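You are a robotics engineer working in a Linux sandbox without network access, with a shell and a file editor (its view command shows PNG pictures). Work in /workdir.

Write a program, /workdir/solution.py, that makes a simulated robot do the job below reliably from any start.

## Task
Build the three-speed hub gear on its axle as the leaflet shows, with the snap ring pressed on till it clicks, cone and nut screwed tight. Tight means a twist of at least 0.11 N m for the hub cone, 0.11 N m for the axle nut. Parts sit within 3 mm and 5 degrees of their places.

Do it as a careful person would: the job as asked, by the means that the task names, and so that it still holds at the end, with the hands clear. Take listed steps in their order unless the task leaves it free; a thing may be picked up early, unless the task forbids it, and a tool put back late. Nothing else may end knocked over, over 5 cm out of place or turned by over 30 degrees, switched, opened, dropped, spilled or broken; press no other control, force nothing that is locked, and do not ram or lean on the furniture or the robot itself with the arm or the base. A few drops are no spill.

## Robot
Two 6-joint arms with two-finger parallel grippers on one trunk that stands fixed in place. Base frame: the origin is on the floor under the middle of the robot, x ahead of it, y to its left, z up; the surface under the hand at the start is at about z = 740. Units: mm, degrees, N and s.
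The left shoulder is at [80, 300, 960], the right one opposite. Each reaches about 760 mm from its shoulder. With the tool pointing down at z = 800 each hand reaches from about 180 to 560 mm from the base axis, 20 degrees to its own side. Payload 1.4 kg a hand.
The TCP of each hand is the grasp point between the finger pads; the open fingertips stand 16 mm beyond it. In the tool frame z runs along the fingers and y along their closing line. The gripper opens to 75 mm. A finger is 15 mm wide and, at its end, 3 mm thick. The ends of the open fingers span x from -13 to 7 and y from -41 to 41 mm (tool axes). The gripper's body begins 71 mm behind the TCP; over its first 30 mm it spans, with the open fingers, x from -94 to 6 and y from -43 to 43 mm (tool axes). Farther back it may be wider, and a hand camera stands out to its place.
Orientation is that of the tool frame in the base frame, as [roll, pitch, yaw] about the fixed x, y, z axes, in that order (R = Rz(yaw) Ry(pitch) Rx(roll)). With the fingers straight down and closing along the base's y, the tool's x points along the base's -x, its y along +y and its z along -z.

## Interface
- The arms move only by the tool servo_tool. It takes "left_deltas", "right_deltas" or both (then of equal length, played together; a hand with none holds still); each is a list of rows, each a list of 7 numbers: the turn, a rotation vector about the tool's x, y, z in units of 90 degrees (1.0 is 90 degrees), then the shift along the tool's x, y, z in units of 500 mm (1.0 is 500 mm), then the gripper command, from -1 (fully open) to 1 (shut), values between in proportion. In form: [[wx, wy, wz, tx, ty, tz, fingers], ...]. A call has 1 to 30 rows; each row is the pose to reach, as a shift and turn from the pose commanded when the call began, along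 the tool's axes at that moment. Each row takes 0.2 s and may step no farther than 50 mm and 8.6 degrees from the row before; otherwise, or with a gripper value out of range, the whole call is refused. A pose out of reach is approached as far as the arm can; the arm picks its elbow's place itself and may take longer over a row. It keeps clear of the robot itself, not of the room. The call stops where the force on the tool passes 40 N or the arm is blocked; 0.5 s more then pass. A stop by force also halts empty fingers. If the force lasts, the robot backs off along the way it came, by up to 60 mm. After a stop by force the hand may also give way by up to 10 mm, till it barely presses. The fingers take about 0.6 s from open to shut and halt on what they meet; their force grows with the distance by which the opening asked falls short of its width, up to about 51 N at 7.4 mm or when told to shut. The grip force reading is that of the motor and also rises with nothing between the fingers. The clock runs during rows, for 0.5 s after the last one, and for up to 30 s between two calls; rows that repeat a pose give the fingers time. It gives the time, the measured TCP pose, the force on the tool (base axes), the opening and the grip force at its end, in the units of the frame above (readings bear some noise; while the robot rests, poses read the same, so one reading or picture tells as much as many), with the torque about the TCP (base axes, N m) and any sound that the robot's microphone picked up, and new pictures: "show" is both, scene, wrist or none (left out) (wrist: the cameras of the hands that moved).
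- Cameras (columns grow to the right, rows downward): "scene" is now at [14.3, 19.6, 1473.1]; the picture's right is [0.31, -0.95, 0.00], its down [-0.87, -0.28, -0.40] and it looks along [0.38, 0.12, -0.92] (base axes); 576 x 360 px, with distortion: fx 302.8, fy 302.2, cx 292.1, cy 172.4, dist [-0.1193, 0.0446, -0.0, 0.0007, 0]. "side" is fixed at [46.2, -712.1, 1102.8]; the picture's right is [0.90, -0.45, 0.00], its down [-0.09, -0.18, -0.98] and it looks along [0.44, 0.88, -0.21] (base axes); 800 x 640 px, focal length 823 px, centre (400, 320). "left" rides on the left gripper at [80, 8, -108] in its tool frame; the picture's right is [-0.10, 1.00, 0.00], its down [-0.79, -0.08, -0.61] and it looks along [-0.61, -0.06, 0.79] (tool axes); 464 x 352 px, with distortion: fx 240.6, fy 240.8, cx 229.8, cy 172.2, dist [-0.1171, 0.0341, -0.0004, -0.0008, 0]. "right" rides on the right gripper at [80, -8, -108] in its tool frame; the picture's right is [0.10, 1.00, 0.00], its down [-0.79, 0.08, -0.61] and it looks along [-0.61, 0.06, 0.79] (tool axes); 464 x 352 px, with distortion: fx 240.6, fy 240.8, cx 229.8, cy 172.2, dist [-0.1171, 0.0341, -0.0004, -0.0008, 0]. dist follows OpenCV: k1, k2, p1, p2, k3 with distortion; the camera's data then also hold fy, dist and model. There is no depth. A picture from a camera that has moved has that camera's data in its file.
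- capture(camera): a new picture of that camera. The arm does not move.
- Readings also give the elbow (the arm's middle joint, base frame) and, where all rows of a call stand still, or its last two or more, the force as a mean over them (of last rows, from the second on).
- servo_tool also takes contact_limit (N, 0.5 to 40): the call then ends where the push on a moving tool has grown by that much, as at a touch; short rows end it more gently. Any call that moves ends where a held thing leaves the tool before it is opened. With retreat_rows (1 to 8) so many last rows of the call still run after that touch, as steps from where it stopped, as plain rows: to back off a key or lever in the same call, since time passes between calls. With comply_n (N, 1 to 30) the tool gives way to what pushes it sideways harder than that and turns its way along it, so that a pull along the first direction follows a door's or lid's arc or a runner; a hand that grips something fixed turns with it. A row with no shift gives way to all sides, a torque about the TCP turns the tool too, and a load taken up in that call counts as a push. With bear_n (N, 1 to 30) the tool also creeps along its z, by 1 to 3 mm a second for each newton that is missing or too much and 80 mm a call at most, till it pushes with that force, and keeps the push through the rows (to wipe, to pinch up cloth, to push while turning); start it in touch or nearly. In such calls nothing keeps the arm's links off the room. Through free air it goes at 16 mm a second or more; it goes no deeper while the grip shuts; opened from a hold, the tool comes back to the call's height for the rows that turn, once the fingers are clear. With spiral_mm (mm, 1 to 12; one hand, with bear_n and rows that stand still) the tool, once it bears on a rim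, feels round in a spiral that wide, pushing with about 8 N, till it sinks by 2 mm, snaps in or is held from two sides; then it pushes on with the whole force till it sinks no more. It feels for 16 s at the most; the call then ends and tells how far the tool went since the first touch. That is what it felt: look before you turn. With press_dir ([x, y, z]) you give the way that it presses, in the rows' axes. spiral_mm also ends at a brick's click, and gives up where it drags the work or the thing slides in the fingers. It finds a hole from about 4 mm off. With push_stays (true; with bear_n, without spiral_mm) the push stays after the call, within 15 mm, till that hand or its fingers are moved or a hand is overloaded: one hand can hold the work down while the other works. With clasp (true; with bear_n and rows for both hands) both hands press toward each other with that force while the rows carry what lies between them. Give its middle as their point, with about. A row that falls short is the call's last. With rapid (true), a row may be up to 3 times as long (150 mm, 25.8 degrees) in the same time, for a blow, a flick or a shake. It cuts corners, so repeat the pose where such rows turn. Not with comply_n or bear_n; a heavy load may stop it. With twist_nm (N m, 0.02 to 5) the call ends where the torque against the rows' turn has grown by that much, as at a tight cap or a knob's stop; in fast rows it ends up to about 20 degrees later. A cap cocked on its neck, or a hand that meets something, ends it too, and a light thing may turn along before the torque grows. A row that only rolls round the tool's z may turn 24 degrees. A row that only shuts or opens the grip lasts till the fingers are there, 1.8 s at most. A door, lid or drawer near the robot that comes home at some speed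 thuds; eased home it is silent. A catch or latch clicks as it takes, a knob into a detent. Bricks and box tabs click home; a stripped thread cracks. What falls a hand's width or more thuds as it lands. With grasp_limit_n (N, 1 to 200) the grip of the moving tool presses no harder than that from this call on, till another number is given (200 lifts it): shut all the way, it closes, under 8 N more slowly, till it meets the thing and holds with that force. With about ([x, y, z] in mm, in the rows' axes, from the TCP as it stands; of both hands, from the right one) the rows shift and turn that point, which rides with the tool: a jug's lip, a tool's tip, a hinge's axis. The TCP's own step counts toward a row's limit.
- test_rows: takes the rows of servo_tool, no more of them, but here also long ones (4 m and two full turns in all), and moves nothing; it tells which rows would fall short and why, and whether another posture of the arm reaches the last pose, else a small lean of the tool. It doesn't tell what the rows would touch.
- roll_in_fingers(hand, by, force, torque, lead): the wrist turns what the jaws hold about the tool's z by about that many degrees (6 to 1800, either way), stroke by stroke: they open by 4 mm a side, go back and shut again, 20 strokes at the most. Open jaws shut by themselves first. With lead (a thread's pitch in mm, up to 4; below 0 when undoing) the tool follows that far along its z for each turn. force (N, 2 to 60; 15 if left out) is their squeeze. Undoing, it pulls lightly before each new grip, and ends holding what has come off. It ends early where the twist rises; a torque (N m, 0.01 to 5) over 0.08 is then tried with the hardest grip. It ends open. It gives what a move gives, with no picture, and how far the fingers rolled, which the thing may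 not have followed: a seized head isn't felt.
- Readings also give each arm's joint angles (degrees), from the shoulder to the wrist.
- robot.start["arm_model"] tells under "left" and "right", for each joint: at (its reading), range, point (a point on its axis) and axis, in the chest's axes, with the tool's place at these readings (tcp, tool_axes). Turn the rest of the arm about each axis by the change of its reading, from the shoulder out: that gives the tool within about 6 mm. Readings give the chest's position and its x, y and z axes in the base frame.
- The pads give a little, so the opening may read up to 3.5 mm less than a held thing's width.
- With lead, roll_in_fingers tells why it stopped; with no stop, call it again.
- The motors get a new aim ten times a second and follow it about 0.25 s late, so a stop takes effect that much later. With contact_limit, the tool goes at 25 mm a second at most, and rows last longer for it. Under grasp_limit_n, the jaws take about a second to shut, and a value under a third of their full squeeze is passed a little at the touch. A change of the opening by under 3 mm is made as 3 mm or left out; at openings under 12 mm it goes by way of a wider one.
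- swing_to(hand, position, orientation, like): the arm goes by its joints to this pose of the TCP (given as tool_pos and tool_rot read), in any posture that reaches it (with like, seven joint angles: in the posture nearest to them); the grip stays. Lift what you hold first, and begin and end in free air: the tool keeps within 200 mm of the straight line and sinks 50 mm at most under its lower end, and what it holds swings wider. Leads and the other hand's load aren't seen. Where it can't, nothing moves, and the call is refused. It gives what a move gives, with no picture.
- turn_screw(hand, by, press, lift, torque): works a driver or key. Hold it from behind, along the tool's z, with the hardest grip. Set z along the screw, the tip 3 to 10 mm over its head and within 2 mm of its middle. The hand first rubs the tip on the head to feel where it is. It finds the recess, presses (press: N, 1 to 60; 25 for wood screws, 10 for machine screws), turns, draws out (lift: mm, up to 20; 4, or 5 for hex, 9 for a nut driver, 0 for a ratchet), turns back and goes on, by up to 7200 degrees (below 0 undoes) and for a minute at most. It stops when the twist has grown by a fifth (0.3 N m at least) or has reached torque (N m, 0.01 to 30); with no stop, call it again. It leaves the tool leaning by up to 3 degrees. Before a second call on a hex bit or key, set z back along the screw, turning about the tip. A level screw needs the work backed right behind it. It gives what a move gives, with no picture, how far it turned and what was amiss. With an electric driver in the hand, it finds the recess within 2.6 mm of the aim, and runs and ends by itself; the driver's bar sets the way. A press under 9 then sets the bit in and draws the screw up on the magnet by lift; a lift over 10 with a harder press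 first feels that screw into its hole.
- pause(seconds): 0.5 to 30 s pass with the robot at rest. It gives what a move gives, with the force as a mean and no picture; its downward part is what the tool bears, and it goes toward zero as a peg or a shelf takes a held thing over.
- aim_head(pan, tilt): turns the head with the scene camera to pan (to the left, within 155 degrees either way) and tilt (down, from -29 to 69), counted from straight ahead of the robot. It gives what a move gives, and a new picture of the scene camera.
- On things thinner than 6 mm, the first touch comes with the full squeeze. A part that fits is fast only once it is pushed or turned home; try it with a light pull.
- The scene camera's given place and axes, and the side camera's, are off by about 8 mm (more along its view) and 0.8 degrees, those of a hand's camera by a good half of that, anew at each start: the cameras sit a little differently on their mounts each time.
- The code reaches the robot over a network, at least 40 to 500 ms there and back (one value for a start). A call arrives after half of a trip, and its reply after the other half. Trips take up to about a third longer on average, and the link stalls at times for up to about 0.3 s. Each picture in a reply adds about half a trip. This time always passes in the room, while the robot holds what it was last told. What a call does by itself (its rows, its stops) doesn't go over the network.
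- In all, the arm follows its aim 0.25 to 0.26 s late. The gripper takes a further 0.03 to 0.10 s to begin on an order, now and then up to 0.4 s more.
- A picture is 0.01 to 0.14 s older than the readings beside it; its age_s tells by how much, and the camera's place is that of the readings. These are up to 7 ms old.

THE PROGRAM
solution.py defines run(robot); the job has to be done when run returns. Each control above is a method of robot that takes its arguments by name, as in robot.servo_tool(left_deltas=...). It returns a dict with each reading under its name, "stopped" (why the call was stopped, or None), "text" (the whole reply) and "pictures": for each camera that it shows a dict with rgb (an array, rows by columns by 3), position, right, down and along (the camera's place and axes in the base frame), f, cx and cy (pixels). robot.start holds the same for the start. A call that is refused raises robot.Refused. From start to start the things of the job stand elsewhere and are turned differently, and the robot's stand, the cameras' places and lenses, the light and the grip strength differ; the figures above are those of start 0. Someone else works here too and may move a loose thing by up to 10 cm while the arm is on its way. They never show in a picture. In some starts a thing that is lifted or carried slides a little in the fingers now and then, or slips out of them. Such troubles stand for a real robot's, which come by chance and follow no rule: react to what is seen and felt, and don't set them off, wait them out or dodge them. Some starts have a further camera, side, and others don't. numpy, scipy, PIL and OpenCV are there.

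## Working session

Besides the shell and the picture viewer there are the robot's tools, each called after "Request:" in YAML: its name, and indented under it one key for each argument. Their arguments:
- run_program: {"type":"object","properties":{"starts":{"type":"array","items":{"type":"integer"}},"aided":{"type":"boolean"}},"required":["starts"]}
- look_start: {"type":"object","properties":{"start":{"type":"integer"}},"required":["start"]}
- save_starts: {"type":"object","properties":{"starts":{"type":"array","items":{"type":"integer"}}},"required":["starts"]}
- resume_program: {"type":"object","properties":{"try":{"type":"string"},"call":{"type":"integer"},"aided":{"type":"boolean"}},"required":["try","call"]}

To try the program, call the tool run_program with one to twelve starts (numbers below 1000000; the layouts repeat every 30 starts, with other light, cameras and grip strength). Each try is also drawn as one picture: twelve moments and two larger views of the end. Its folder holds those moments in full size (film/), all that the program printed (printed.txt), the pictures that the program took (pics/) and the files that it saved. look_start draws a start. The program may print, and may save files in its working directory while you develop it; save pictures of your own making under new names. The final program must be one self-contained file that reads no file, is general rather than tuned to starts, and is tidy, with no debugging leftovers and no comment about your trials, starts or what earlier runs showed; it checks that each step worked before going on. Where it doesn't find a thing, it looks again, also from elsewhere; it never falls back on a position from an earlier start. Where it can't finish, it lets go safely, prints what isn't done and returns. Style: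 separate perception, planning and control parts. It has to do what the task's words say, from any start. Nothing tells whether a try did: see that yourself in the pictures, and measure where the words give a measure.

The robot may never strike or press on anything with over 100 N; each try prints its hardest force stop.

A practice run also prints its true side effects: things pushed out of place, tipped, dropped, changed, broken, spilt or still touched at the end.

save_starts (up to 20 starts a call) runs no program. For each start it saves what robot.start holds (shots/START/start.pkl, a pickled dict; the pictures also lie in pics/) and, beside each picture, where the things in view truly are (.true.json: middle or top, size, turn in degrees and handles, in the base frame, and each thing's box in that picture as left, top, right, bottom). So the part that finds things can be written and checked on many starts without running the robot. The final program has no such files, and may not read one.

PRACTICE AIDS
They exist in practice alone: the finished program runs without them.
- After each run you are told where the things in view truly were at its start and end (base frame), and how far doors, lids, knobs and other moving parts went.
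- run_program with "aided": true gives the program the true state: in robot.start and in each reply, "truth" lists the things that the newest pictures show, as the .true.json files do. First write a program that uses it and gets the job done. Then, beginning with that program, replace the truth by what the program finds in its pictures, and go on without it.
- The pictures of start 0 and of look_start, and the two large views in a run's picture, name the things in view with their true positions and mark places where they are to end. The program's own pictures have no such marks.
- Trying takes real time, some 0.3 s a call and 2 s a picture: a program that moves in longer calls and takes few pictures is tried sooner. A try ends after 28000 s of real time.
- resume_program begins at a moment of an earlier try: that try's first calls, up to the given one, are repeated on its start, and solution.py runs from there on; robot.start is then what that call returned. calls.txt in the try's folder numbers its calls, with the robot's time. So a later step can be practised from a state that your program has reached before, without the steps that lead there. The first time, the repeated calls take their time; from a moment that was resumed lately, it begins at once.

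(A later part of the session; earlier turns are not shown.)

```bash
cd /workdir; cat src/49_gauging.py src/50_planning.py
```

```text
# ---------------------------------------------------------------------------
# Perception: gauging parts at the axle with both hands' cameras
# ---------------------------------------------------------------------------

def in_fingers(hold, kind):
    """Covariance of a held part's pose: it may slide and swing between the pads, but hardly across them."""
    narrow = kind.radius < 8
    return spread((2, 0.2 if narrow else 0.6, 2), (0.5, 2, 0.5) if narrow else 2, hold, apply(inv(hold), FINGERTIP[0]))


def joined(bodies, origin, spacing=1.5):
    """One shape, in the frame origin, of upright bodies."""
    return functools.reduce(lambda shape, body: shape.join(body[0], inv(origin) @ body[1]), bodies, Shape(spacing))


def likeliest(shape, poses, views, others, penalties=0.0):
    """The one of the poses at which the shape's edges best suit the views."""
    merits = [sum(match(view, shape, pose, 0, others)[1] for view in views) for pose in poses]
    return poses[np.argmax(np.subtract(merits, penalties))]


def find_held(view, kind, tool, hold):
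    """Fits a held part to its own hand's view; it may have slid or swung between the pads."""
    sight_line = hold[:3, 3] - (inv(tool) @ view.pose)[:3, 3]
    across = np.cross(sight_line, (0, 1, 0)) / norm(sight_line)
    moves = list(itertools.product(np.arange(-7, 7.1, 0.7), (0, -8, 8, -18, 18, -30, 30, -45, 45)))
    poses = [tool @ turned(shifted(hold, slide * across), (0, swing, 0), FINGERTIP.mean(0)) for slide, swing in moves]
    start = likeliest(kind.shape, poses, [view], (), np.minimum(np.abs(moves) * 0.015, 0.25).sum(1))
    return fit(kind.shape, start, in_fingers(inv(tool) @ start, kind), [view])


class Gauge:
    """What a view by the working hand and one by the watching hand show of the stack on the axle."""

    def __init__(self, bench, views, focus, free=()):
        """The free parts of the stack are measured anew; the hands' errors are taken about the focus."""
        self.bench, self.views, self.hand = bench, views, views[0].own
        self.errors = {hand.body: Freedom(frame(focus), spread(1.5, 0.35)) for hand in (views[0].own, views[0].other)}
        self.riders = {}
        groups = collections.defaultdict(list)
        for part in bench.built:
            groups[next((one for one in (part, *part.carriers) if one in free), bench.built[0])].append(part.body)
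        for part, bodies in groups.items():
            freedoms = self.riders[part.carrier].freedoms if part.carrier in free else ()
            if part in free:
                freedoms += (Freedom(part.pose, spread(0.25, (1.2, 1.2, 1)) if freedoms else spread(0.6, (0.7, 0.7, 4))),)
            self.riders[part] = Rider(joined(bodies, part.pose, 1.0 if part in free else 1.5), part.pose, *freedoms)

    @property
    def tool(self):
        return self.errors[self.hand.body].motion @ self.hand.body.tool(self.hand.posture)

    def others(self, *parts):
        return [(rider.shape, rider.pose) for part, rider in self.riders.items() if part not in parts]

    def register(self, load=None, hold=None):
        """Finds the hands' errors from the stack alone."""
        cover = [] if load is None else [Rider(Shape().solid(np.concatenate(load.kind.shape.hulls)), self.tool @ hold)]
        adjust(self.views, self.errors, [*self.riders.values(), *cover], (5, 3, 2))

    def add_held(self, part, hold, doubt):
        """Takes in the part in the working hand, which may be off by doubt along the line of its own camera's sight."""
        at = self.tool @ hold
        if doubt:
            sight_line, watcher = at[:3, 3] - self.views[0].pose[:3, 3], self.views[1]
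            pinch, across = apply(self.tool, FINGERTIP.mean(0)), self.tool[:3, 1]
            moves = np.array(list(itertools.product(np.arange(-doubt, doubt + 0.1, 0.75), (0, -7, 7, -15, 15, -25, 25))))
            poses = [shifted(turned(at, across * swing, pinch), slide * sight_line / norm(sight_line)) for slide, swing in moves]
            gains = (watcher.novelty - 0.5) * ~silhouette(watcher, watcher.blockers[1:])
            covers = np.array([gains[silhouette(watcher, [(part.kind.shape, pose)])].sum() for pose in poses])
            covers *= (norm(at[:3, 3] - watcher.pose[:3, 3]) / watcher.focal[0]) ** 2 / (part.kind.radius * part.kind.height + 30)
            at = likeliest(part.kind.shape, poses, self.views, self.others(), (moves[:, 0] / 16) ** 2 + 0.012 * np.abs(moves[:, 1]) - covers)
        error = self.errors[self.hand.body]
        start = inv(error.motion) @ at
        self.riders[part] = Rider(part.kind.shape, start, error, Freedom(start, in_fingers(inv(self.tool) @ at, part.kind)))

    def find_turn(self, carrier):
        """Finds how far a free part has spun on the axle, by what it carries or else by its marks."""
        pose, riders = self.riders[carrier].pose, self.bench.riders(carrier)
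        others = self.others(carrier, *riders)
        if len(riders) >= 2:
            turns = np.arange(-50, 51, 2.5)
            found = likeliest(joined([part.body for part in riders], carrier.pose, 1.0), [pose @ upright((0, 0, 0), turn) for turn in turns],
                              self.views, [*others, (carrier.kind.shape, pose)], 0.001 * np.abs(turns))
        else:
            found = by_marks(carrier.kind, pose, self.views, others, 50)[0]
        freedom = self.riders[carrier].freedoms[0]
        for rider in self.riders.values():
            if freedom in rider.freedoms:
                rider.start = turned(rider.start, UP * wrap(yaw_of(found) - yaw_of(pose)), freedom.pose[:3, 3])

    def solve(self):
        adjust(self.views, self.errors, list(self.riders.values()), (4, 3, 2, 2))

    def accept(self):
        for part, rider in self.riders.items():
            if rider.freedoms:
                bare = part.kind.marks and not self.bench.riders(part)
                self.bench.move(part, by_marks(part.kind, rider.pose, self.views, self.others(part), 8)[0] if bare else rider.pose)


# ---------------------------------------------------------------------------
# Planning: grasps, clear ways and places to watch from
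# ---------------------------------------------------------------------------

Grip = collections.namedtuple("Grip", "width tip pitch force")
Grip.__doc__ = "Width between the pads, height of the fingertips on the part, the pitch that suits best, and the squeeze."
GRIPS = {CAGE: Grip(47.2, 10, 47, 45), PIN: Grip(5, 19, 44, 35), PINION: Grip(14.8, 1.5, 36, 45),
         PLATE: Grip(44, 0, 36, 45), CLUTCH: Grip(15, 8, 28, 45), GEAR_RING: Grip(56, 24, 32, 50),
         SPRING: Grip(14, 8.5, 28, 20), PAWL: Grip(12, 8, 44, 40), BALL_RING: Grip(58, 8, 28, 50),
         DRIVER: Grip(35.2, 17, 28, 45), SPROCKET: Grip(58, 0, 20, 45), SNAP_RING: Grip(43.6, 0.5, 20, 30),
         RACE: Grip(23.6, 0, 24, 35), CONE: Grip(22.5, 4, 20, 45), NUT: Grip(16.6, 2.5, 20, 45)}
HOVER = 45.0
GAP_AT_AXLE = 0.5


def grasp(kind, foot, azimuth, pitch):
    """The tool pose at which the fingertips pinch a part that stands on foot."""
    R = leaning(foot, azimuth, pitch)[:3, :3]
    share = np.clip(0.5 + pitch / 60, 0.1, 0.9)
    tips = FINGERTIP @ R.T
    pinch = np.r_[(share * tips[0] + (1 - share) * tips[1])[:2], tips[:, 2].min() - GRIPS[kind].tip]
    return frame(foot - pinch, R)


def grasp_azimuths(part):
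    """The azimuths from which the fingers close squarely on a standing part."""
    step, phase = {PAWL: (180, 90), NUT: (60, 0), SPROCKET: (180 / 13, 7)}.get(part.kind, (12, 0))
    return yaw_of(part.pose) + phase + np.arange(0, 359.9, step)


@functools.lru_cache(maxsize=None)
def hand_planes(opening):
    """The bounding planes of the hand's bodies, those of all but the fingers with an allowance."""
    solids = [planes + (0, 0, 0, -3 * (corners[:, 2].min() < -100)) for planes, corners in hand_shape(opening).solids]
    return np.concatenate(solids), np.cumsum([0] + [len(planes) for planes in solids[:-1]])


class Room:
    """The free space round one hand."""

    def __init__(self, bodies, points=()):
        self.points = np.concatenate([apply(pose, shape.cloud) for shape, pose in bodies] + list(points))
        self.tree = cKDTree(self.points)

    def clearance(self, tool, opening, load=None):
        """About how far (up to 30 mm) the hand, and the load that it holds, keep from everything."""
        planes, starts = hand_planes(round(opening))
        near = self.points[self.tree.query_ball_point(apply(tool, (0, 0, -95)), 165)]
        gap = min(30, apply(tool, np.concatenate(hand_shape(round(opening)).hulls[6:]))[:, 2].min() - TABLE - 3)
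        if len(near):
            near = apply(inv(tool), near)
            near = near[(np.abs(near[:, 1]) < 92) & (near[:, 2] < 47)]
            gap = np.maximum.reduceat(near @ planes[:, :3].T + planes[:, 3], starts, axis=1).min(initial=gap)
        if load is not None:
            gap = min(gap, self.tree.query(apply(tool, load), distance_upper_bound=30)[0].min())
        return gap


def arm_cloud(arm, joints=None):
    """Points on the hand and the forearm, grown a little."""
    frames = arm.chain.frames((arm.posture.joints if joints is None else joints) + arm.body.errors[:6])
    links = [a + np.outer(np.linspace(0, 1, 8), b - a) for a, b in zip(frames[1:4, :3, 3], frames[2:5, :3, 3])]
    around = np.r_[np.eye(3), -np.eye(3)] * 45
    return np.r_[apply(frames[6], hand_shape(round(arm.opening / 25) * 25).cloud), (np.concatenate(links)[:, None] + around).reshape(-1, 3)]


Way = collections.namedtuple("Way", "arm pick place opening")


class Planner:
    """Chooses how to take a part and how to bring it to its place."""

    def __init__(self, bench, arms):
        self.bench, self.arms = bench, arms

    def room(self, without=(), other=None):
        return Room([(PEDESTAL, np.eye(4))] + self.bench.bodies(without),
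                    [self.bench.clutter] + ([] if other is None else [arm_cloud(other)]))

    @staticmethod
    def reaches(arm, tool, margin=4):
        joints = arm.body.joints(tool)
        return arm.chain.margin(joints) > margin and joints[2] > 2.5 * margin + 5

    def leeway(self, arm, room, tool, opening, rise):
        """How far the hand keeps from everything as it comes straight down to the pose from so high above it."""
        if not all(self.reaches(arm, raised(tool, height)) for height in (0, rise)):
            return -np.inf
        return min(room.clearance(raised(tool, height), opening) - 0.04 * height for height in (0, 8, 18, 30, rise))

    @staticmethod
    def askew(arm, tool):
        """By how many degrees the hand points away from straight out."""
        return wrap(azimuth_of(tool) - heading(tool[:3, 3] - arm.chain.base))

    def picks(self, part, pitches):
        """All grasps on a standing part that an arm reaches, each with its cost."""
        for arm, azimuth, pitch in itertools.product(self.arms, grasp_azimuths(part), pitches):
            tool = grasp(part.kind, part.pose[:3, 3], azimuth, pitch)
            if abs(self.askew(arm, tool)) < 75 and self.reaches(arm, tool):
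                yield abs(pitch - pitches[0]) + 0.12 * abs(self.askew(arm, tool)), arm, tool

    def placings(self, arm, site, hold):
        """The tool poses that seat a held part, each with its cost, the handiest first."""
        found = []
        for yaw in np.arange(0, 359.9, site.step.period or 8):
            seat = site.seat(yaw)
            tool = seat @ inv(hold)
            askew, aside = abs(self.askew(arm, tool)), site.eccentric * abs(wrap(azimuth_of(tool) - heading(self.bench.axle - seat[:3, 3])))
            if askew < 46 and aside < 21:
                found.append((0.2 * askew + 0.3 * aside + 0.04 * max(0, norm((seat[:3, 3] - arm.chain.base)[:2]) - 480), tool))
        return sorted(found, key=lambda one: one[0])

    def seats(self, arm, room, step, tool):
        """Whether the hand can bring the part of a step down to the tool pose."""
        rise = max(step.entries) - step.height + 10
        return self.leeway(arm, room, tool, loose_for(step.kind), rise) > GAP_AT_AXLE

    def placing(self, arm, room, site, hold):
        return next((tool for _, tool in self.placings(arm, site, hold) if self.seats(arm, room, site.step, tool)), None)

    def presented(self, arm, site):
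        """The site as it will be once its carrier is turned to face the arm."""
        if not site.eccentric:
            return site
        axle, carrier = self.bench.axle, site.carrier
        turn = heading(arm.chain.base - axle) - heading(site.seat()[:3, 3] - axle)
        return site._replace(carrier=Part(carrier.kind, turned(carrier.pose, UP * turn, axle)))

    def way(self, part, site, without=()):
        """The handiest grasp that takes the part from where it stands to the site."""
        root = site.movable[:1] * site.eccentric
        room, options = self.room([part, *without, *(self.bench.riders(root[0]) if root else ())]), []
        for cost, arm, pick in self.picks(part, pitches_for(part.kind)):
            options += [(cost + more, arm, pick, place) for more, place in self.placings(arm, self.presented(arm, site), inv(pick) @ part.pose)[:1]]
        for _, arm, pick, place in sorted(options, key=lambda option: option[0]):
            if self.leeway(arm, room, pick, wide_for(part.kind), HOVER) > 5 and self.seats(arm, room, site.step, place):
                return Way(arm, pick, place, wide_for(part.kind))
        return None

    def set_downs(self, arm, part, hold):
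        """The tool poses that stand a held part on a bare spot, the handiest first."""
        room, axle, bare = self.room([part]), self.bench.axle, self.bench.bare
        gaps = room.tree.query(np.c_[bare, np.full(len(bare), TABLE + 8)])[0] - part.kind.radius
        reaches = np.array([np.linalg.norm(bare - one.chain.base[:2], axis=1) for one in self.arms])
        costs = np.abs(reaches.min(0) - 420) + 0.4 * np.linalg.norm(bare - axle[:2], axis=1) - 3 * np.minimum(gaps, 60)
        for spot in bare[[i for i in np.argsort(costs) if gaps[i] > 28]]:
            for askew in 0, -30, 30:
                tool = upright((*spot, TABLE), heading(spot - arm.chain.base[:2]) + askew - azimuth_of(inv(hold))) @ inv(hold)
                if self.leeway(arm, room, tool, wide_for(part.kind), HOVER) > 8:
                    yield tool

    def detour(self, part, site):
        """The safest grasp that takes the part to a bare spot from which there is a way to the site."""
        room, options = self.room([part]), []
        for cost, arm, pick in self.picks(part, (20, 10, 30, 0, 40, -10, 48, -20)):
            for opening in wide_for(part.kind), wide_for(part.kind) - 6:
                leeway = self.leeway(arm, room, pick, opening, HOVER)
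                if leeway > 0:
                    options.append((0.15 * cost - min(leeway, 8) - opening / 3, arm, pick, opening))
        options.sort(key=lambda option: option[0])
        for _, arm, pick, opening in options[:3] + options[3::len(options) // 6 + 1]:
            hold = inv(pick) @ part.pose
            for place in itertools.islice(self.set_downs(arm, part, hold), 12):
                if self.way(Part(part.kind, place @ hold), site, [part]):
                    return Way(arm, pick, place, opening)
        raise Setback(f"there is no way to take the {part.kind.name}")

    def stroke(self, arm, part, pitch):
        """The bearings between which the hand can hold a part on the axle, and the tool pose for each bearing."""
        room, foot = self.room([part]), np.r_[self.bench.axle[:2], part.pose[2, 3]]
        ahead = heading(foot - arm.chain.base)

        def tool(azimuth):
            return grasp(part.kind, foot, azimuth, pitch)

        def free(azimuth):
            return self.leeway(arm, room, tool(azimuth), wide_for(part.kind), 30) > GAP_AT_AXLE

        ends = [list(itertools.takewhile(free, ahead + side * np.arange(0, 46, 5)))[-1:] for side in (-1, 1)]
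        return (ends[0][0], ends[1][0], tool) if all(ends) else None

    def vantage(self, arm, joints):
        """The swivel (in joint readings) to a place beside a hovering hand, from where its camera gains depth."""
        room = self.room(other=arm.other)
        step = np.eye(6)[0] * np.degrees(10 / norm((arm.body.tool_at(joints)[:3, 3] - arm.chain.base)[:2]))

        def free(side):
            steps = (joints + side * k * step for k in range(1, 10))
            return len(list(itertools.takewhile(lambda q: room.clearance(arm.body.tool_at(q), 60) > 8, steps)))

        near = np.sign(arm.aim[0] - joints[0])
        side = max((near, -near), key=free)
        return side * free(side) * step

    def lifted(self, arm, joints):
        """Joint readings for a pose high above this one, drawn in as far as need be."""
        tool = arm.body.tool_at(joints)
        inward = -direction(heading(tool[:3, 3] - arm.chain.base))
        for back, steeper in sorted(itertools.product(range(-120, 241, 30), range(-30, 31, 10)), key=lambda x: abs(x[0]) + 3 * abs(x[1])):
            high = shifted(turned(tool, np.cross(UP, inward) * steeper, tool[:3, 3]), inward * back + UP * max(0, TABLE + 225 - tool[2, 3]))
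            if self.reaches(arm, high):
                return arm.body.joints(high)
        return joints

    def route(self, arm, goal, load=None):
        """Joint readings through which the arm swings to the goal clear of everything."""
        room, start = self.room([arm.load], arm.other), arm.aim

        def gap(joints):
            return room.clearance(arm.body.tool_at(joints), arm.opening, load)

        def clear(a, b):
            n = math.ceil(np.abs(b - a).max() / 1.5) + 1
            return all(gap(q) > min(20, *(free + 0.5 * np.abs(q - end).max() for end, free in ends))
                       for q in np.linspace(a, b, n + 1)[1:-1])

        ends = [(start, gap(start) - 3), (goal, gap(goal) - 3)]
        up, over = self.lifted(arm, start), self.lifted(arm, goal)
        back = [np.r_[q[0], arm.rest[1:]] for q in (start, goal)]
        for vias in [], [up], [over], [up, over], [up, *back, over], [*back, over], [up, *back], back:
            stops = [start, *vias, goal]
            if all(clear(a, b) for a, b in zip(stops, stops[1:])):
                return stops[1:]
        raise Setback(f"the {arm.side} arm has no clear way")

    def lookout(self, arm, tools, points):
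        """Joint readings from which the idle arm sees the points well while the other hand works at the tool poses."""
        busy = [arm_cloud(arm.other, arm.other.body.joints(tool)) for tool in tools]
        room, target, options = Room([(PEDESTAL, np.eye(4))] + self.bench.bodies(), [self.bench.clutter] + busy), np.mean(points, 0), []
        ahead, working = heading(target - arm.chain.base), azimuth_of(tools[-1])
        for distance, swing, aside, down in itertools.product((190, 210, 230, 255, 285, 330, 420), range(-60, 61, 15), (-30, 0, 30), (22, 32)):
            across = abs(math.sin(math.radians(ahead + swing - working)))
            tool = leaning(target, ahead + swing + aside, 52.3 - down + (8 if aside else 20))
            eye = target - distance * (direction(ahead + swing) * math.cos(math.radians(down)) - UP * math.sin(math.radians(down)))
            options.append((min(across, 0.9) / (distance + 60) * (1 + abs(aside) / 200 + down / 400), shifted(tool, eye - (tool @ arm.body.mount)[:3, 3])))
        for _, tool in sorted(options, key=lambda option: -option[0]):
            if self.reaches(arm, tool) and room.clearance(tool, 0) > 20:
                eye = (tool @ arm.body.mount)[:3, 3]
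                if not hand_shape(0, False).hides(apply(inv(tool), points), apply(inv(tool), eye), 3).any():
                    return arm.body.joints(tool)
        raise Setback("there is no place to watch from")


def pitches_for(kind):
    best = GRIPS[kind].pitch
    return [best + change for change in (0, 3, -3, 6, -6, 10, -10, 14, 18, 22) if best + change <= 52]


def loose_for(kind):
    """The opening that lets a part go."""
    return max(13, GRIPS[kind].width + 7)


def wide_for(kind):
    """The opening with which the fingers come down round a part."""
    return min(Arm.WIDE, GRIPS[kind].width + 16)
```

```bash
cd /workdir; cat src/40_vision.py src/34_parts.py src/32_models.py
```

```text
# ---------------------------------------------------------------------------
# Perception: fitting models to pictures
# ---------------------------------------------------------------------------

class View:
    """A picture with its lens, the camera's pose and the robot's own parts that stand in it."""

    def __init__(self, picture, pose, blockers=()):
        self.picture, self.rgb = picture, picture["rgb"]
        self.focal = np.array([picture["f"], picture.get("fy", picture["f"])])
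        self.centre = np.array([picture["cx"], picture["cy"]])
        self.distortion = np.array(picture.get("dist", [0] * 5), float)
        self.pose = pose
        self.blockers = list(blockers)
        self.slack = 1.0
        self.novelty = self.attention = None

    def image(self):
        """The picture with its noise smoothed and its shadows lifted."""
        return cv2.GaussianBlur(255 * (self.rgb.astype(np.float32) / 255) ** 0.8, (0, 0), 0.6)

    def slopes(self):
        return [cv2.Sobel(self.image, -1, dx, 1 - dx) / 8 * (1 if self.attention is None else self.attention[..., None]) for dx in (1, 0)]

    def contrast(self):
        return contrast_to_bench(self.rgb)

    def clear(self):
        """The pixels that no part of the robot covers."""
        return ~silhouette(self, self.blockers, 3)

    def attend(self, earlier, bodies):
        """Heeds only the bodies and what has come into the picture since an earlier one from the same place."""
        kernel, now, before = np.ones((3, 3)), np.log(self.image + 25), np.log(earlier.image + 25)
        change = np.maximum(now - cv2.dilate(before, kernel), cv2.erode(before, kernel) - now).max(2)
        self.novelty = np.where(earlier.clear, cv2.morphologyEx(np.clip(change / 0.1 - 0.6, 0, 1), cv2.MORPH_CLOSE, kernel), 0.5)
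        heeded = np.maximum(cv2.dilate(np.maximum(self.novelty, ~earlier.clear), np.ones((5, 5))), silhouette(self, bodies, 5))
        self.attention = cv2.blur(np.float32(np.maximum(heeded, 0.15)), (3, 3))

    def pixels(self, points):
        """Pixels of points given in the camera's frame."""
        depth = np.maximum(points[:, 2], 1)
        x, y = np.clip(points[:, 0] / depth, -3, 3), np.clip(points[:, 1] / depth, -3, 3)
        r2 = x * x + y * y
        k1, k2, p1, p2, k3 = self.distortion
        gain = 1 + r2 * (k1 + r2 * (k2 + r2 * k3))
        return np.c_[x * gain + 2 * p1 * x * y + p2 * (r2 + 2 * x * x),
                     y * gain + p1 * (r2 + 2 * y * y) + 2 * p2 * x * y] * self.focal + self.centre

    def project(self, points):
        return self.pixels(apply(inv(self.pose), np.reshape(points, (-1, 3))))

    def on_level(self, pixels, z):
        """Where the rays through the pixels meet the level z."""
        lens = np.array([[self.focal[0], 0, self.centre[0]], [0, self.focal[1], self.centre[1]], [0, 0, 1]])
        flat = cv2.undistortPoints(np.reshape(pixels, (-1, 1, 2)).astype(float), lens, self.distortion)[:, 0]
        rays = np.c_[flat, np.ones(len(flat))] @ self.pose[:3, :3].T
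        return self.pose[:3, 3] + rays * ((z - self.pose[2, 3]) / np.minimum(rays[:, 2:], -1e-3))

    def inside(self, pixels, border=3):
        return ((pixels > border) & (pixels < np.array(self.rgb.shape[1::-1]) - 1 - border)).all(-1)

    def sees(self, points, others):
        """Which of the points neither the other bodies nor the hands hide."""
        free = np.ones(len(points), bool)
        for shape, pose in (*others, *self.blockers):
            into = inv(pose)
            free[free] = ~shape.hides(apply(into, points[free]), apply(into, self.pose[:3, 3]), 0.4)
        return free

    def edges(self, shape, pose, others=()):
        """The shape's visible edge samples: points, pixels, image normals and weights."""
        to_camera = inv(self.pose) @ pose
        eye = inv(to_camera)[:3, 3]
        points, tangents = shape.edges(eye)
        seen = apply(to_camera, points)
        pixels = self.pixels(seen)
        keep = self.inside(pixels) & (seen[:, 2] > 20) & ~shape.hides(points, eye, -0.2)
        keep[keep] = self.sees(apply(pose, points[keep]), others)
        points, pixels = points[keep], pixels[keep]
        along = self.pixels(apply(to_camera, points + 0.5 * tangents[keep])) - pixels
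        length = np.linalg.norm(along, axis=1) + 1e-9
        normals = np.c_[-along[:, 1], along[:, 0]] / length[:, None]
        return points, pixels, normals, np.minimum(1, length * shape.spacing)

    def seek(self, pixels, normals, reach):
        """Offset along each normal to the likeliest edge in the picture, and how distinct it is (0 to 1)."""
        steps = np.arange(-reach - 1.5, reach + 1.51, 0.5)
        lines = pixels[:, None] + steps[None, :, None] * normals[:, None]
        across = np.c_[normals[:, 1], -normals[:, 0]][:, None]
        profile = sum(sample(self.image, lines + side * across) for side in (-0.8, 0, 0.8)) / 3
        slope = cv2.blur(np.linalg.norm(profile[:, 2:] - profile[:, :-2], axis=2), (3, 1))
        if self.attention is not None:
            slope *= sample(self.attention, lines[:, 1:-1])
        left, middle, right, steps = slope[:, :-2], slope[:, 1:-1], slope[:, 2:], steps[2:-2]
        merit = np.sqrt(middle) * ((middle >= left) & (middle > right)) * np.exp(-(steps / reach) ** 2)
        best = np.arange(len(pixels)), merit.argmax(1)
        bend = np.minimum(left[best] - 2 * middle[best] + right[best], -1e-6)
        offsets = steps[best[1]] + np.clip(0.25 * (left[best] - right[best]) / bend, -0.5, 0.5)
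        return offsets, np.clip((middle[best] - 3) / 8, 0, 1) * (merit[best] > 0)

    def gradients(self, pose, points, normals):
        """How far edge samples move along their normals when the shape shifts and turns in its own frame."""
        to_camera = inv(self.pose) @ pose
        seen = apply(to_camera, points)
        pixels = self.pixels(seen)
        shift = np.array([((self.pixels(seen + 0.05 * axis) - pixels) * normals).sum(1) / 0.05
                          for axis in to_camera[:3, :3].T]).T
        return np.c_[shift, np.radians(np.cross(points, shift))]


def sample(image, pixels):
    pixels = pixels.astype(np.float32)
    return cv2.remap(image, pixels[..., 0], pixels[..., 1], cv2.INTER_LINEAR, borderMode=cv2.BORDER_REPLICATE)


Fit = collections.namedtuple("Fit", "pose score samples information")
EDGE_NOISE = 0.8


def spread(shift, turn, pose=None, about=(0, 0, 0)):
    """Covariance of a pose in its own frame, from deviations along and about the base frame's axes."""
    R = np.eye(3) if pose is None else pose[:3, :3].T
    mix = np.zeros((6, 6))
    mix[:3, :3] = mix[3:, 3:] = R
    mix[:3, 3:] = np.radians(np.cross(about, R.T).T)
    return mix @ np.diag(np.r_[np.ones(3) * shift, np.ones(3) * turn] ** 2) @ mix.T


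def solve_edges(rows, prior, state, reach):
    """The step that best closes the offsets of edge samples, its information, and how well each sample then agrees."""
    offsets, weights, distinct, J = rows[:, 0], rows[:, 1], rows[:, 2], rows[:, 3:]
    step = np.zeros(J.shape[1])
    for scale in reach / np.array([1, 1.7, 2.4, 3]):
        w = weights * distinct / (1 + ((J @ step - offsets) / scale) ** 2) ** 2 / EDGE_NOISE ** 2
        information = J.T @ (J * w[:, None])
        step = np.linalg.solve(information + prior, J.T @ (w * offsets) - prior @ state)
    return step, information, distinct * np.exp(-((J @ step - offsets) / 0.9) ** 2)


def fit(shape, pose, covariance, views, others=(), reaches=(4, 3, 2, 2)):
    """Moves a shape from a first guess till its edges lie on those in the pictures."""
    x = np.zeros(6 + 2 * len(views))
    prior = block_diag(np.linalg.inv(covariance), *[np.eye(2) / view.slack ** 2 for view in views])
    for reach in reaches:
        at, rows = pose @ twist(x), []
        for view, shift in zip(views, np.arange(len(x))[6:].reshape(-1, 2)):
            points, pixels, normals, weights = view.edges(shape, at, others)
            if len(points):
                offsets, distinct = view.seek(pixels + x[shift], normals, reach)
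                J = np.zeros((len(points), len(x)))
                J[:, :6], J[:, shift] = view.gradients(at, points, normals), normals
                rows.append(np.c_[offsets, weights, distinct, J])
        if sum(map(len, rows)) < 6:
            return Fit(pose, 0.0, 0.0, np.zeros((6, 6)))
        rows = np.concatenate(rows)
        step, information, agree = solve_edges(rows, prior, x, reach)
        x += step
    return Fit(pose @ twist(x), float(agree @ rows[:, 1] / rows[:, 1].sum()), float(rows[:, 1].sum()), information[:6, :6])


class Freedom:
    """An unknown small motion, with its covariance in a given frame."""

    def __init__(self, pose, covariance):
        self.pose, self.covariance, self.x = pose, covariance, np.zeros(6)

    @property
    def motion(self):
        return self.pose @ twist(self.x) @ inv(self.pose)

    def effect(self, pose):
        """How a pose that rides along moves, in its own frame, with this motion."""
        T = inv(pose) @ self.pose
        R = T[:3, :3]
        return np.block([[R, np.radians(np.cross(T[:3, 3], R.T).T)], [np.zeros((3, 3)), R]])


class Rider:
    """A shape whose pose depends on unknown motions."""

    def __init__(self, shape, pose, *freedoms):
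        self.shape, self.start, self.freedoms = shape, pose, freedoms
        self.score = self.samples = 0.0

    @property
    def pose(self):
        return functools.reduce(np.matmul, [freedom.motion for freedom in self.freedoms] + [self.start])


def adjust(views, errors, riders, reaches=(5, 4, 3, 2, 2)):
    """Fits the errors of the hands (by body) and the riders' freedoms together to the hands' views."""
    freedoms = list(dict.fromkeys([*errors.values(), *(one for rider in riders for one in rider.freedoms)]))
    prior = block_diag(*[np.linalg.inv(freedom.covariance) for freedom in freedoms])
    for reach in reaches:
        rows, owners = [], []
        for view, (i, rider) in itertools.product([view.update(errors) for view in views], enumerate(riders)):
            others = [(other.shape, other.pose) for other in riders if other is not rider]
            points, pixels, normals, weights = view.edges(rider.shape, rider.pose, others)
            if len(points):
                offsets, distinct = view.seek(pixels, normals, reach)
                effects = [((one in rider.freedoms) - (one is errors[view.own.body])) * one.effect(rider.pose) for one in freedoms]
                rows.append(np.c_[offsets, weights, distinct, view.gradients(rider.pose, points, normals) @ np.hstack(effects)])
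                owners += [i] * len(points)
        if not rows:
            return
        rows = np.concatenate(rows)
        step, _, agree = solve_edges(rows, prior, np.concatenate([freedom.x for freedom in freedoms]), reach)
        for freedom, change in zip(freedoms, step.reshape(-1, 6)):
            freedom.x = freedom.x + change
    for i, rider in enumerate(riders):
        weights = rows[:, 1] * np.equal(owners, i)
        rider.samples, rider.score = weights.sum(), agree @ weights / (weights.sum() + 1e-6)
    for view in views:
        view.update(errors)


def match(view, shape, pose, span, others=(), step=1.5):
    """The shift in the picture, of span pixels at most, that best lays the shape's edges on the picture's."""
    _, pixels, normals, weights = view.edges(shape, pose, others)
    if len(pixels) < 6:
        return np.zeros(2), 0.0
    few = slice(None, None, 1 + len(pixels) // 200)
    pixels, normals, weights = pixels[few], normals[few], weights[few]
    steps = np.arange(-math.ceil(span / step), math.ceil(span / step) + 1) * step
    shifts = np.stack(np.meshgrid(steps, steps), -1).reshape(-1, 1, 2)
    right, down = (sample(slope, pixels + shifts) for slope in view.slopes)
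    across = np.linalg.norm(right * normals[:, :1] + down * normals[:, 1:], axis=2)
    along = np.linalg.norm(right * normals[:, 1:] - down * normals[:, :1], axis=2)
    merit = ((across - along) / (across + along + 6)) @ weights / weights.sum()
    return shifts[merit.argmax(), 0], float(merit.max())


def by_marks(kind, pose, views, others=(), span=180):
    """The pose turned about its axis, by span at most, so that the holes in its top lie on the dark marks seen there."""
    radius, width, phase = kind.marks
    rings = [np.c_[ngon(radius + offset, 360, phase), np.full(360, kind.height + 0.5)] for offset in (-1, 0, 1)]
    points, inner = apply(pose, np.concatenate(rings)) - 0.5 * UP, np.abs(wrap(np.arange(360))) < width / 2
    around = ~inner & (np.abs(wrap(np.arange(360))) < width / 2 + 12)
    contrast, weight = np.zeros(360), np.zeros(360)
    for view in views:
        pixels = view.project(points)
        seen = (view.inside(pixels) & view.sees(points + 0.5 * UP, others)).reshape(3, 360).all(0)
        light = np.log(sample(view.image, pixels[None])[0].sum(1) + 30).reshape(3, 360).mean(0)
        (inside, share), (outside, rest) = ([circular(values, window) for values in (light * seen, seen)] for window in (inner, around))
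        trust = (share > 0.8) * (rest > 0.45) / norm(pose[:3, 3] - view.pose[:3, 3])
        contrast += trust * (outside / (rest + 1e-6) - inside / (share + 1e-6))
        weight += trust
    period = round(kind.period)
    merit = contrast.reshape(-1, period).sum(0) / (weight.reshape(-1, period).sum(0) + 1e-3)
    turns = wrap(np.arange(period), period)
    best = np.argmax(np.where(np.abs(turns) <= span, merit, -9))
    near = np.abs(wrap(turns - turns[best], period)) < 8
    top = np.maximum(merit - 0.7 * merit[best], 0) * near
    if merit[best] <= 0:
        return pose, 0.0
    return pose @ upright((0, 0, 0), turns[best] + wrap(turns - turns[best], period) @ top / top.sum()), float(merit[best])


def circular(values, window):
    """The mean of values round a circle under a window, for each turn of the window."""
    return np.fft.irfft(np.fft.rfft(values) * np.fft.rfft(window / window.sum()))


def slid(view, pose, shift):
    """The pose moved along its level so that it appears shifted by so many pixels."""
    return frame(view.on_level(view.project(pose[:3, 3]) + shift, pose[2, 3])[0], pose[:3, :3])


def tube(radius, height, bore, spacing=1.0):
    return Shape(spacing).cylinder(radius, 0, height).circle(bore, height)


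PIN_HOLES = ngon(16.05, 3)
PAWL_SLOTS = ngon(17.7, 2, 90)


def cage_shape():
    shape = Shape().cylinder(28, 0, 5).cylinder(23.6, 5, 18).circle(9.1, 18)
    for hole in PIN_HOLES:
        shape.circle(2.7, 18, hole)
    return shape


def plate_shape():
    shape = tube(22, 5, 5.35, 1.5)
    for hole in PIN_HOLES:
        shape.circle(2.8, 5, hole)
    return shape


def gear_ring_shape():
    shape = Shape().cylinder(28, 0, 33.8).cylinder(24, 33.8, 40).circle(10.9, 40)
    for slot in PAWL_SLOTS:
        shape.outline(rectangle(13.2, 6.1, slot), 40)
    return shape


def sprocket_shape():
    tooth = np.array([(22.9, -3.6), (29.2, -1.6), (29.2, 1.6), (22.9, 3.6)])
    teeth = np.concatenate([tooth @ rot(UP * (7 + k * 360 / 13))[:2, :2].T for k in range(13)])
    return Shape(1.2).cylinder(22.5, 0, 5, rims=(False, False), flanks=False).outline(teeth, 5).circle(18, 5)


def driver_shape():
    return Shape().cylinder(14.3, 0, 10).cylinder(21.5, 10, 14).cylinder(17.6, 14, 28).circle(12.7, 28)


Marks = collections.namedtuple("Marks", "radius width phase")
Marks.__doc__ = "Holes or slots in a part's top: their distance from its axis, and their width and bearing in degrees."
BRASS, DARK, SILVER, BLUE = "brass", "dark", "silver", "blue"


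class Kind:
    """A kind of part: its shape, the turn after which it looks the same (0 if round), and its colour."""

    def __init__(self, name, shape, period, colour, marks=None):
        self.name, self.shape, self.period, self.colour, self.marks = name, shape, period, colour, marks
        corners = np.concatenate(shape.hulls)
        self.height, self.radius = corners[:, 2].max(), np.hypot(*corners[:, :2].T).max()
        self.shows_at = self.height * (0.85 if colour == SILVER else 0.5)


AXLE = Kind("axle", FIXTURE, 180, SILVER)
CAGE = Kind("planet cage", cage_shape(), 120, BRASS, Marks(16.05, 18, 0))
PIN = Kind("pinion pin", Shape(1).cylinder(2.5, 0, 27.3, rims=(False, False)).circle(1.8, 28).circle(1.8, 0), 0, SILVER)
PINION = Kind("planet pinion", tube(8, 10, 2.7), 0, DARK)
PLATE = Kind("cage plate", plate_shape(), 120, BRASS, Marks(16.05, 18, 0))
CLUTCH = Kind("sliding clutch", tube(8, 19, 5.05).prism(rectangle(24, 6), 0, 4).prism(rectangle(6, 24), 0, 4), 90, DARK)
GEAR_RING = Kind("gear ring", gear_ring_shape(), 180, SILVER, Marks(17.7, 42, 90))
SPRING = Kind("clutch spring", Shape(1).cylinder(6.7, 0.7, 17.3), 0, BLUE)
PAWL = Kind("pawl", Shape(1).prism(rectangle(12, 5), 0, 14), 180, DARK)
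BALL_RING = Kind("ball ring", tube(29, 20, 16, 1.5), 0, DARK)
DRIVER = Kind("sprocket driver", driver_shape(), 0, SILVER)
SPROCKET = Kind("sprocket", sprocket_shape(), 360 / 13, DARK)
SNAP_RING = Kind("snap ring", tube(21.8, 4, 18, 1.5), 0, BLUE)
RACE = Kind("ball race", tube(11.8, 3.5, 5.6), 0, BRASS)
CONE = Kind("hub cone", tube(11.25, 12.4, 4.5), 0, DARK)
NUT = Kind("axle nut", Shape(1).prism(ngon(9.6, 6), 0, 8.8).circle(4.8, 8.8), 60, SILVER)

LOOSE = {CAGE: 1, PINION: 3, CLUTCH: 1, GEAR_RING: 1, SPRING: 1, PAWL: 2, BALL_RING: 1, DRIVER: 1, CONE: 1, NUT: 1}
LYING = {PAWL: 2.5, SPRING: 7.0}
ON_TRAY = [(PIN, upright((-62, 95, 10))), (PIN, upright((-62, 55, 10))), (PIN, upright((-62, 15, 10))),
           (PLATE, upright((-5, 80.2, 20), 40)), (SPROCKET, upright((15.2, -5.2, 20), 10)),
           (SNAP_RING, upright((45.2, -88.5, 20))), (RACE, upright((-17.3, -85.8, 20)))]
TRAY = Shape(2.5).prism(rectangle(164, 240.4), 0, 10).prism(rectangle(28, 230.6, (-62, 0)), 10, 16)
TRAY_FITTINGS = Shape().cylinder(6, 10, 22, (55, 80)).solid(box((-66, -58), (-88, -24), (15, 16)))


def loaded_tray():
    """The tray with the parts that it holds at first."""
    shape = Shape(2.5).join(TRAY, np.eye(4))
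    for kind, pose in ON_TRAY:
        shape.join(kind.shape, pose)
    return shape


def mirrored(points, opening):
    """Points of one finger (y counted from its pad), placed on both fingers."""
    return [(np.array(points, float) + (0, opening / 2, 0)) * (1, side, 1) for side in (1, -1)]


def finger_outline(opening):
    """The edges of the fingers that the hand's own camera sees."""
    shape = Shape(2)
    for chain in ([(4.87, 0, 16.45), (4.87, 3.34, 16.45), (5.57, 7.77, -11.25), (5.51, 23.16, -48)],
                  [(5.58, 3.36, -50), (4.87, 0, 16.45), (-5.98, 0, 14.33), (-20.68, 0.5, 0),
                   (-40.42, 1.86, -22), (-56.06, 2.78, -40)]):
        for points in mirrored(chain, opening):
            for start, end in zip(points, points[1:]):
                shape.line(start, end)
    return shape


def box(x, y, z):
    return list(itertools.product(x, y, z))


@functools.lru_cache(maxsize=None)
def hand_shape(opening, with_camera=True):
    """The gripper's bodies in the tool frame."""
    sections = [[(4.9, 0, 16.5), (4.9, 3.3, 16.5), (-6, 0, 14.3), (-6, 3.3, 14.3)],
                [(5.6, 1.4, -11), (5.6, 7.8, -11), (-31, 1.2, -11), (-31, 6, -11)],
                [(5.6, 3.3, -48), (5.6, 23.2, -48), (-64, 3.2, -48), (-64, 20, -48)]]
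    shape = Shape()
    for corners in (sections[0] + sections[1], sections[1] + sections[2], box((-92, 6), (3, 24), (-70, -48))):
        for finger in mirrored(corners, opening):
            shape.solid(finger)
    shape.solid(box((-94, 6), (-45, 45), (-130, -56)))
    if with_camera:
        shape.solid(apply(frame((80, 0, -108), rot((0, -37.7, 0))), box((-22, 22), (-30, 30), (-27, 1))))
        shape.solid(box((-25, 90), (-25, 25), (-140, -115))).solid(box((-78, 35), (-35, 35), (-205, -130)))
    return shape


FINGERTIP = np.array([(4.87, 0, 16.45), (-5.98, 0, 14.33)])
PEDESTAL = Shape().solid(box((-160, 162), (-418, 418), (845, 895)))
FIXTURE = (Shape(2.5).prism(rectangle(64, 96), 0, 7.25).prism(rectangle(39.5, 39.5), 7.25, 28.2)
           .cylinder(12.76, 28.2, 40.8).cylinder(8.6, 40.8, 59).cylinder(8.57, 59, 69.6, rims=(False, True))
           .cylinder(4.67, 69.6, 145, rims=(False, False)).circle(3.66, 146.7))
FIXTURE_PLATE = Shape().solid(box((-32, 32), (-48, 48), (0, 7.25)))
FIXTURE_FITTINGS = Shape().solid(box((-18, 18), (-18, 18), (7, 28))).cylinder(12, 28, 70).cylinder(4.7, 70, 147)
for bolt in rectangle(40.1, 74.3):
    FIXTURE.circle(4.9, 11.45, bolt)
    FIXTURE_FITTINGS.cylinder(4.9, 7.25, 11.45, bolt)
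```

```bash
cd /workdir/dev; cat sn.py devkit.py x1.py; rm -f ../pics/a.png; python3 sn.py 029_start0 79 80 81 84 87 88 s=4 w=340 c=5 nov; cut -c1-170 ../runs/029_start0/log.txt | head -60
```

```text
# show notes: sn.py rundir n n n ... [s=scale] [w=size] [c=cols] [raw]
from dv import *
o=dict(s='3',w='400',c='4');A=[a for a in sys.argv[2:] if a.isdigit()];o.update(a.split('=') for a in sys.argv[2:] if '=' in a)
ims=[];d=sys.argv[1] if '/' in sys.argv[1] else '../runs/'+sys.argv[1]
for n in map(int,A):
    tag,kind,pose,views,bodies=undump(f'{d}/n{n:03d}.pkl');c=apply(pose,UP*kind.height/2)
    for v in views[-2:] if 'last' not in sys.argv else views[-1:]:
        near=[b for b in bodies if norm((b[1][:3,3]-c)[:2])<45]
        m=draw(v,[] if 'raw' in sys.argv else [(kind.shape,pose)]+near,float(o['s']),c,(int(o['w']),)*2);
        if 'nov' in sys.argv and getattr(v,'novelty',None) is not None:
            ims.append(m);v.rgb=np.uint8(np.dstack([v.novelty]*3)*200);m=draw(v,[(kind.shape,pose)],float(o['s']),c,(int(o['w']),)*2)
        cv2.putText(m,str(n),(3,14),0,.5,(255,255,0));ims.append(m)
mont(ims,int(o['c']),'../pics/a.png')
import pickle,sys,os,time,copyreg,traceback
np.set_printoptions(precision=2,suppress=True,linewidth=200)
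NAMED={k:v for k,v in globals().items() if isinstance(v,(Kind,Shape))}
NAMED.update({k+'.shape':v.shape for k,v in list(NAMED.items()) if isinstance(v,Kind)})
NAME_OF={id(v):k for k,v in NAMED.items()}
class Dev: calls=0;robot=None;hands=None;shots=[];n=0;t0=time.time()
class Counted:
    def __init__(s,r):s.r=r;s.start=r.start;s.Refused=r.Refused
    def __getattr__(s,k):
        def f(**kw):
            Dev.calls+=1;o=getattr(s.r,k)(**kw)
            for key in o:
                if any(w in key for w in('sound','heard','microphone')):print('  SOUND',Dev.calls,key,o[key],file=LOGF)
            return o
        return f
class P(pickle.Pickler):
    def persistent_id(s,o):
        if isinstance(o,Counted):return 'robot'
        if isinstance(o,type) and globals().get(o.__name__) is o:return 'class '+o.__name__
        return NAME_OF.get(id(o))
    def reducer_override(s,o):
        if isinstance(o,View):return(object.__new__,(type(o),),{k:v for k,v in o.__dict__.items() if k not in('image','slopes','contrast','clear')})
        if isinstance(o,Shape):return(object.__new__,(Shape,),{k:v for k,v in o.__dict__.items() if k not in('cloud','hulls')})
        return NotImplemented
class U(pickle.Unpickler):
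    def persistent_load(s,k):return Dev.robot if k=='robot' else globals()[k[6:]] if k.startswith('class ') else NAMED[k]
def dump(o,f):
    with open(f,'wb') as h:P(h,4).dump(o)
def undump(f):return U(open(f,'rb')).load()
def checkpoint(name,extra=None):
    Dev.hands.extra=extra;Dev.hands.n=Dev.n
    dump((Dev.calls,Dev.hands),f'cp_{name}.pkl');print('checkpoint',name,'call',Dev.calls,'t',round(time.time()-Dev.t0),file=LOGF,flush=True)
LOGF=sys.stdout
def note(tag,*a):
    if a and isinstance(a[0],Part):
        part,views,score=a[:3];pose=a[3] if len(a)>3 and a[3] is not None else part.pose;b=Dev.hands.bench;Dev.n+=1
        dump((tag,part.kind,pose,views,[x for x in b.bodies([part])]),f'n{Dev.n:03d}.pkl')
        rel=untwist(pose)-np.r_[b.axle,0,0,0]
        print(f'[{Dev.n} c{Dev.calls}]',tag,part.kind.name,round(score,2),rel[:3].round(1),'tilt',(pose[:2,2]*57.3).round(1),'yaw',round(yaw_of(pose),1),*a[4:],file=LOGF,flush=True)
    else:print(f'   c{Dev.calls}',tag,*[round(x,1) if isinstance(x,float) else x.round(1) if isinstance(x,np.ndarray) else x for x in a],file=LOGF,flush=True)
def _follow(s,path,*a,_f=Arm.follow,**k):
    _f(s,path,*a,**k)
    with open('moves.txt','a') as f:print(Dev.calls,s.sign,int(s.load is not None),len(path),*np.r_[s.aim,s.trim,s.lead,s.posture.joints,s.play].round(3),file=f)
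Arm.follow=_follow
def begin(robot,resume=None):
    global LOGF
    LOGF=open('log.txt','w');Dev.robot=Counted(robot)
    if resume:
        Dev.calls,Dev.hands=undump(resume);Dev.n=getattr(Dev.hands,'n',0)
    else:Dev.hands=Hands(Dev.robot)
    return Dev.hands
def run(robot):
    h=begin(robot,'/workdir/runs/028_start0/cp_built10.pkl');b=h.bench
    h.mount(LEAFLET[6]);h.mount(LEAFLET[7])
   c617 way clutch spring right 28.0 2.7 0.7
[77 c626] locate clutch spring 0.81 [ 156.3 -282.6   -0.5] tilt [0.  0.1] yaw -0.0
[78 c630] locate clutch spring 0.82 [ 156.9 -282.5   -1.4] tilt [0.1 0.1] yaw -0.0
   c632 closed in [-1.  -0.8  1.1]
   c633 gripped 13.3 14
[79 c636] held clutch spring 0.73 [ 160.7 -282.4   44.7] tilt [0.6 0.3] yaw -0.0 [ 3.1  0.7  2.6 -0.2  0.7  0. ]
[80 c645] gauge clutch spring 0.55 [ -2.    1.4 156.4] tilt [0.4 1.4] yaw 32.0 | [0.52 0.55]
   c645 hold [ 3.5  0.  25.2] [ 8.1  0.  24.3]
checkpoint over11 call 645 t 158
[81 c650] gauge clutch spring 0.65 [  1.9  -2.  150.3] tilt [0.1 0.5] yaw 32.0 | [0.56 0.65]
   c650 miss [ 1.9 -2.   0.1] [ 1.1 -1.   0.1] 0.0
[82 c655] gauge clutch spring 0.56 [ -1.4  -1.1 150.9] tilt [ 0.2 -0. ] yaw 31.9 | [0.56 0.56]
   c655 miss [-1.4 -1.1  0.7] [-0.5  0.5  0.1] 0.0
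[83 c660] gauge clutch spring 0.51 [ -2.4  -3.5 150.5] tilt [0.2 0.6] yaw 31.6 | [0.56 0.51]
   c660 miss [-2.4 -3.5  0.3] [-2.3 -2.7 -1.2] 0.0
[84 c665] gauge clutch spring 0.54 [ -1.6  -1.3 151.1] tilt [-0.2  0. ] yaw 31.4 | [0.61 0.54]
   c665 miss [-1.6 -1.3  0.9] [-0.8 -0.2 -0.2] 0.0
   c666 ENTER clutch spring 146.7 [ 4.9  4.3 -0.9] [1.9, 2.1, 5.9]
[85 c670] gauge clutch spring 0.51 [ -2.5  -0.6 149. ] tilt [2.  1.6] yaw 31.7 | [0.66 0.51]
   c670 miss [-2.5 -0.6 -1.2] [ 0.1 -0.  -0.5] 0.0
[86 c675] gauge clutch spring 0.53 [  1.7   0.8 150.4] tilt [0.7 0.9] yaw 31.7 | [0.68 0.53]
   c675 miss [1.7 0.8 0.2] [1.4 0.3 1. ] 0.0
[87 c679] gauge clutch spring 0.5 [  0.2  -0.6 151.4] tilt [0.3 0.5] yaw 31.3 | [0.67 0.5 ]
   c679 miss [ 0.2 -0.6  1.2] [ 0.6 -0.4  0.4] 0.0
   c680 ENTER clutch spring 146.7 [ 0.8  0.1 -4.7] [0.1, 0.0, 6.4]
   c682 SEAT clutch spring [ 3.8  3.8 41.6] [-1.3, -1.3, 7.7]
[88 c687] gauge clutch spring 0.49 [  3.9   3.4 144.6] tilt [-0.3 -0.1] yaw 31.2 | [0.69 0.49]
   c687 miss [3.9 3.4 6.1] [4.7 4.  4.2] 0.0
[89 c692] gauge clutch spring 0.51 [  1.7   1.9 141.2] tilt [-0.7 -0.5] yaw 31.2 | [0.7  0.51]
   c692 miss [1.7 1.9 2.8] [3.6 3.3 1.9] 0.0
[90 c697] gauge clutch spring 0.51 [  1.8   1.  140.1] tilt [-0.2 -0.2] yaw 31.3 | [0.69 0.51]
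   c697 miss [1.8 1.  1.6] [1.4 2.2 1.4] 0.0
[91 c702] gauge clutch spring 0.51 [  1.2   1.1 140.2] tilt [-0.4 -0.1] yaw 31.3 | [0.69 0.51]
   c702 miss [1.2 1.1 1.7] [1.4 1.6 1.9] 0.0
   c703 ENTER clutch spring 135.0 [ 1.6  1.2 -0.2] [-1.5, -2.1, 10.2]
[92 c708] gauge clutch spring 0.49 [  1.9   1.7 140.5] tilt [-1.3 -1.5] yaw 31.4 | [0.69 0.49]
   c708 miss [1.9 1.7 2.1] [2.1 1.7 0.5] 0.0
[93 c713] gauge clutch spring 0.54 [  1.7   1.1 138.5] tilt [-1.2 -1.3] yaw 31.2 | [0.52 0.54]
   c713 miss [1.7 1.1 0. ] [ 1.8  1.9 -0.2] 0.0
[94 c718] gauge clutch spring 0.52 [  1.9   2.  140.1] tilt [-0.6  0. ] yaw 31.3 | [0.69 0.52]
   c718 miss [1.9 2.  1.6] [1.7 1.2 1.6] 0.0
[95 c723] gauge clutch spring 0.51 [  1.4   2.1 139.2] tilt [-0.5 -0.7] yaw 31.3 | [0.69 0.51]
   c723 miss [1.4 2.1 0.7] [2.5 2.2 0.8] 0.0
   c724 ENTER clutch spring 135.0 [2.  1.4 0.6] [0.9, 1.1, 8.2]
[96 c729] gauge clutch spring 0.38 [ -0.   -1.2 139.6] tilt [-0.7 -0.8] yaw 30.9 | [0.49 0.38]
   c729 miss [-0.  -1.2  1.2] [1.8 1.5 1.4] 0.0
   c730 doubtful [ 0.2  0.6 -1.9]
   c731 ENTER clutch spring 135.0 [ 0.6  1.1 -3.1] [1.7, 1.2, 8.4]
   c736 SEAT clutch spring [2.3 1.3 0.3] [1.5, 2.3, 2.4]
[97 c742] gauge clutch spring 0.32 [-1.6  0.8 92.8] tilt [-0.3  0.1] yaw 30.6 | [0.68 0.32]
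```

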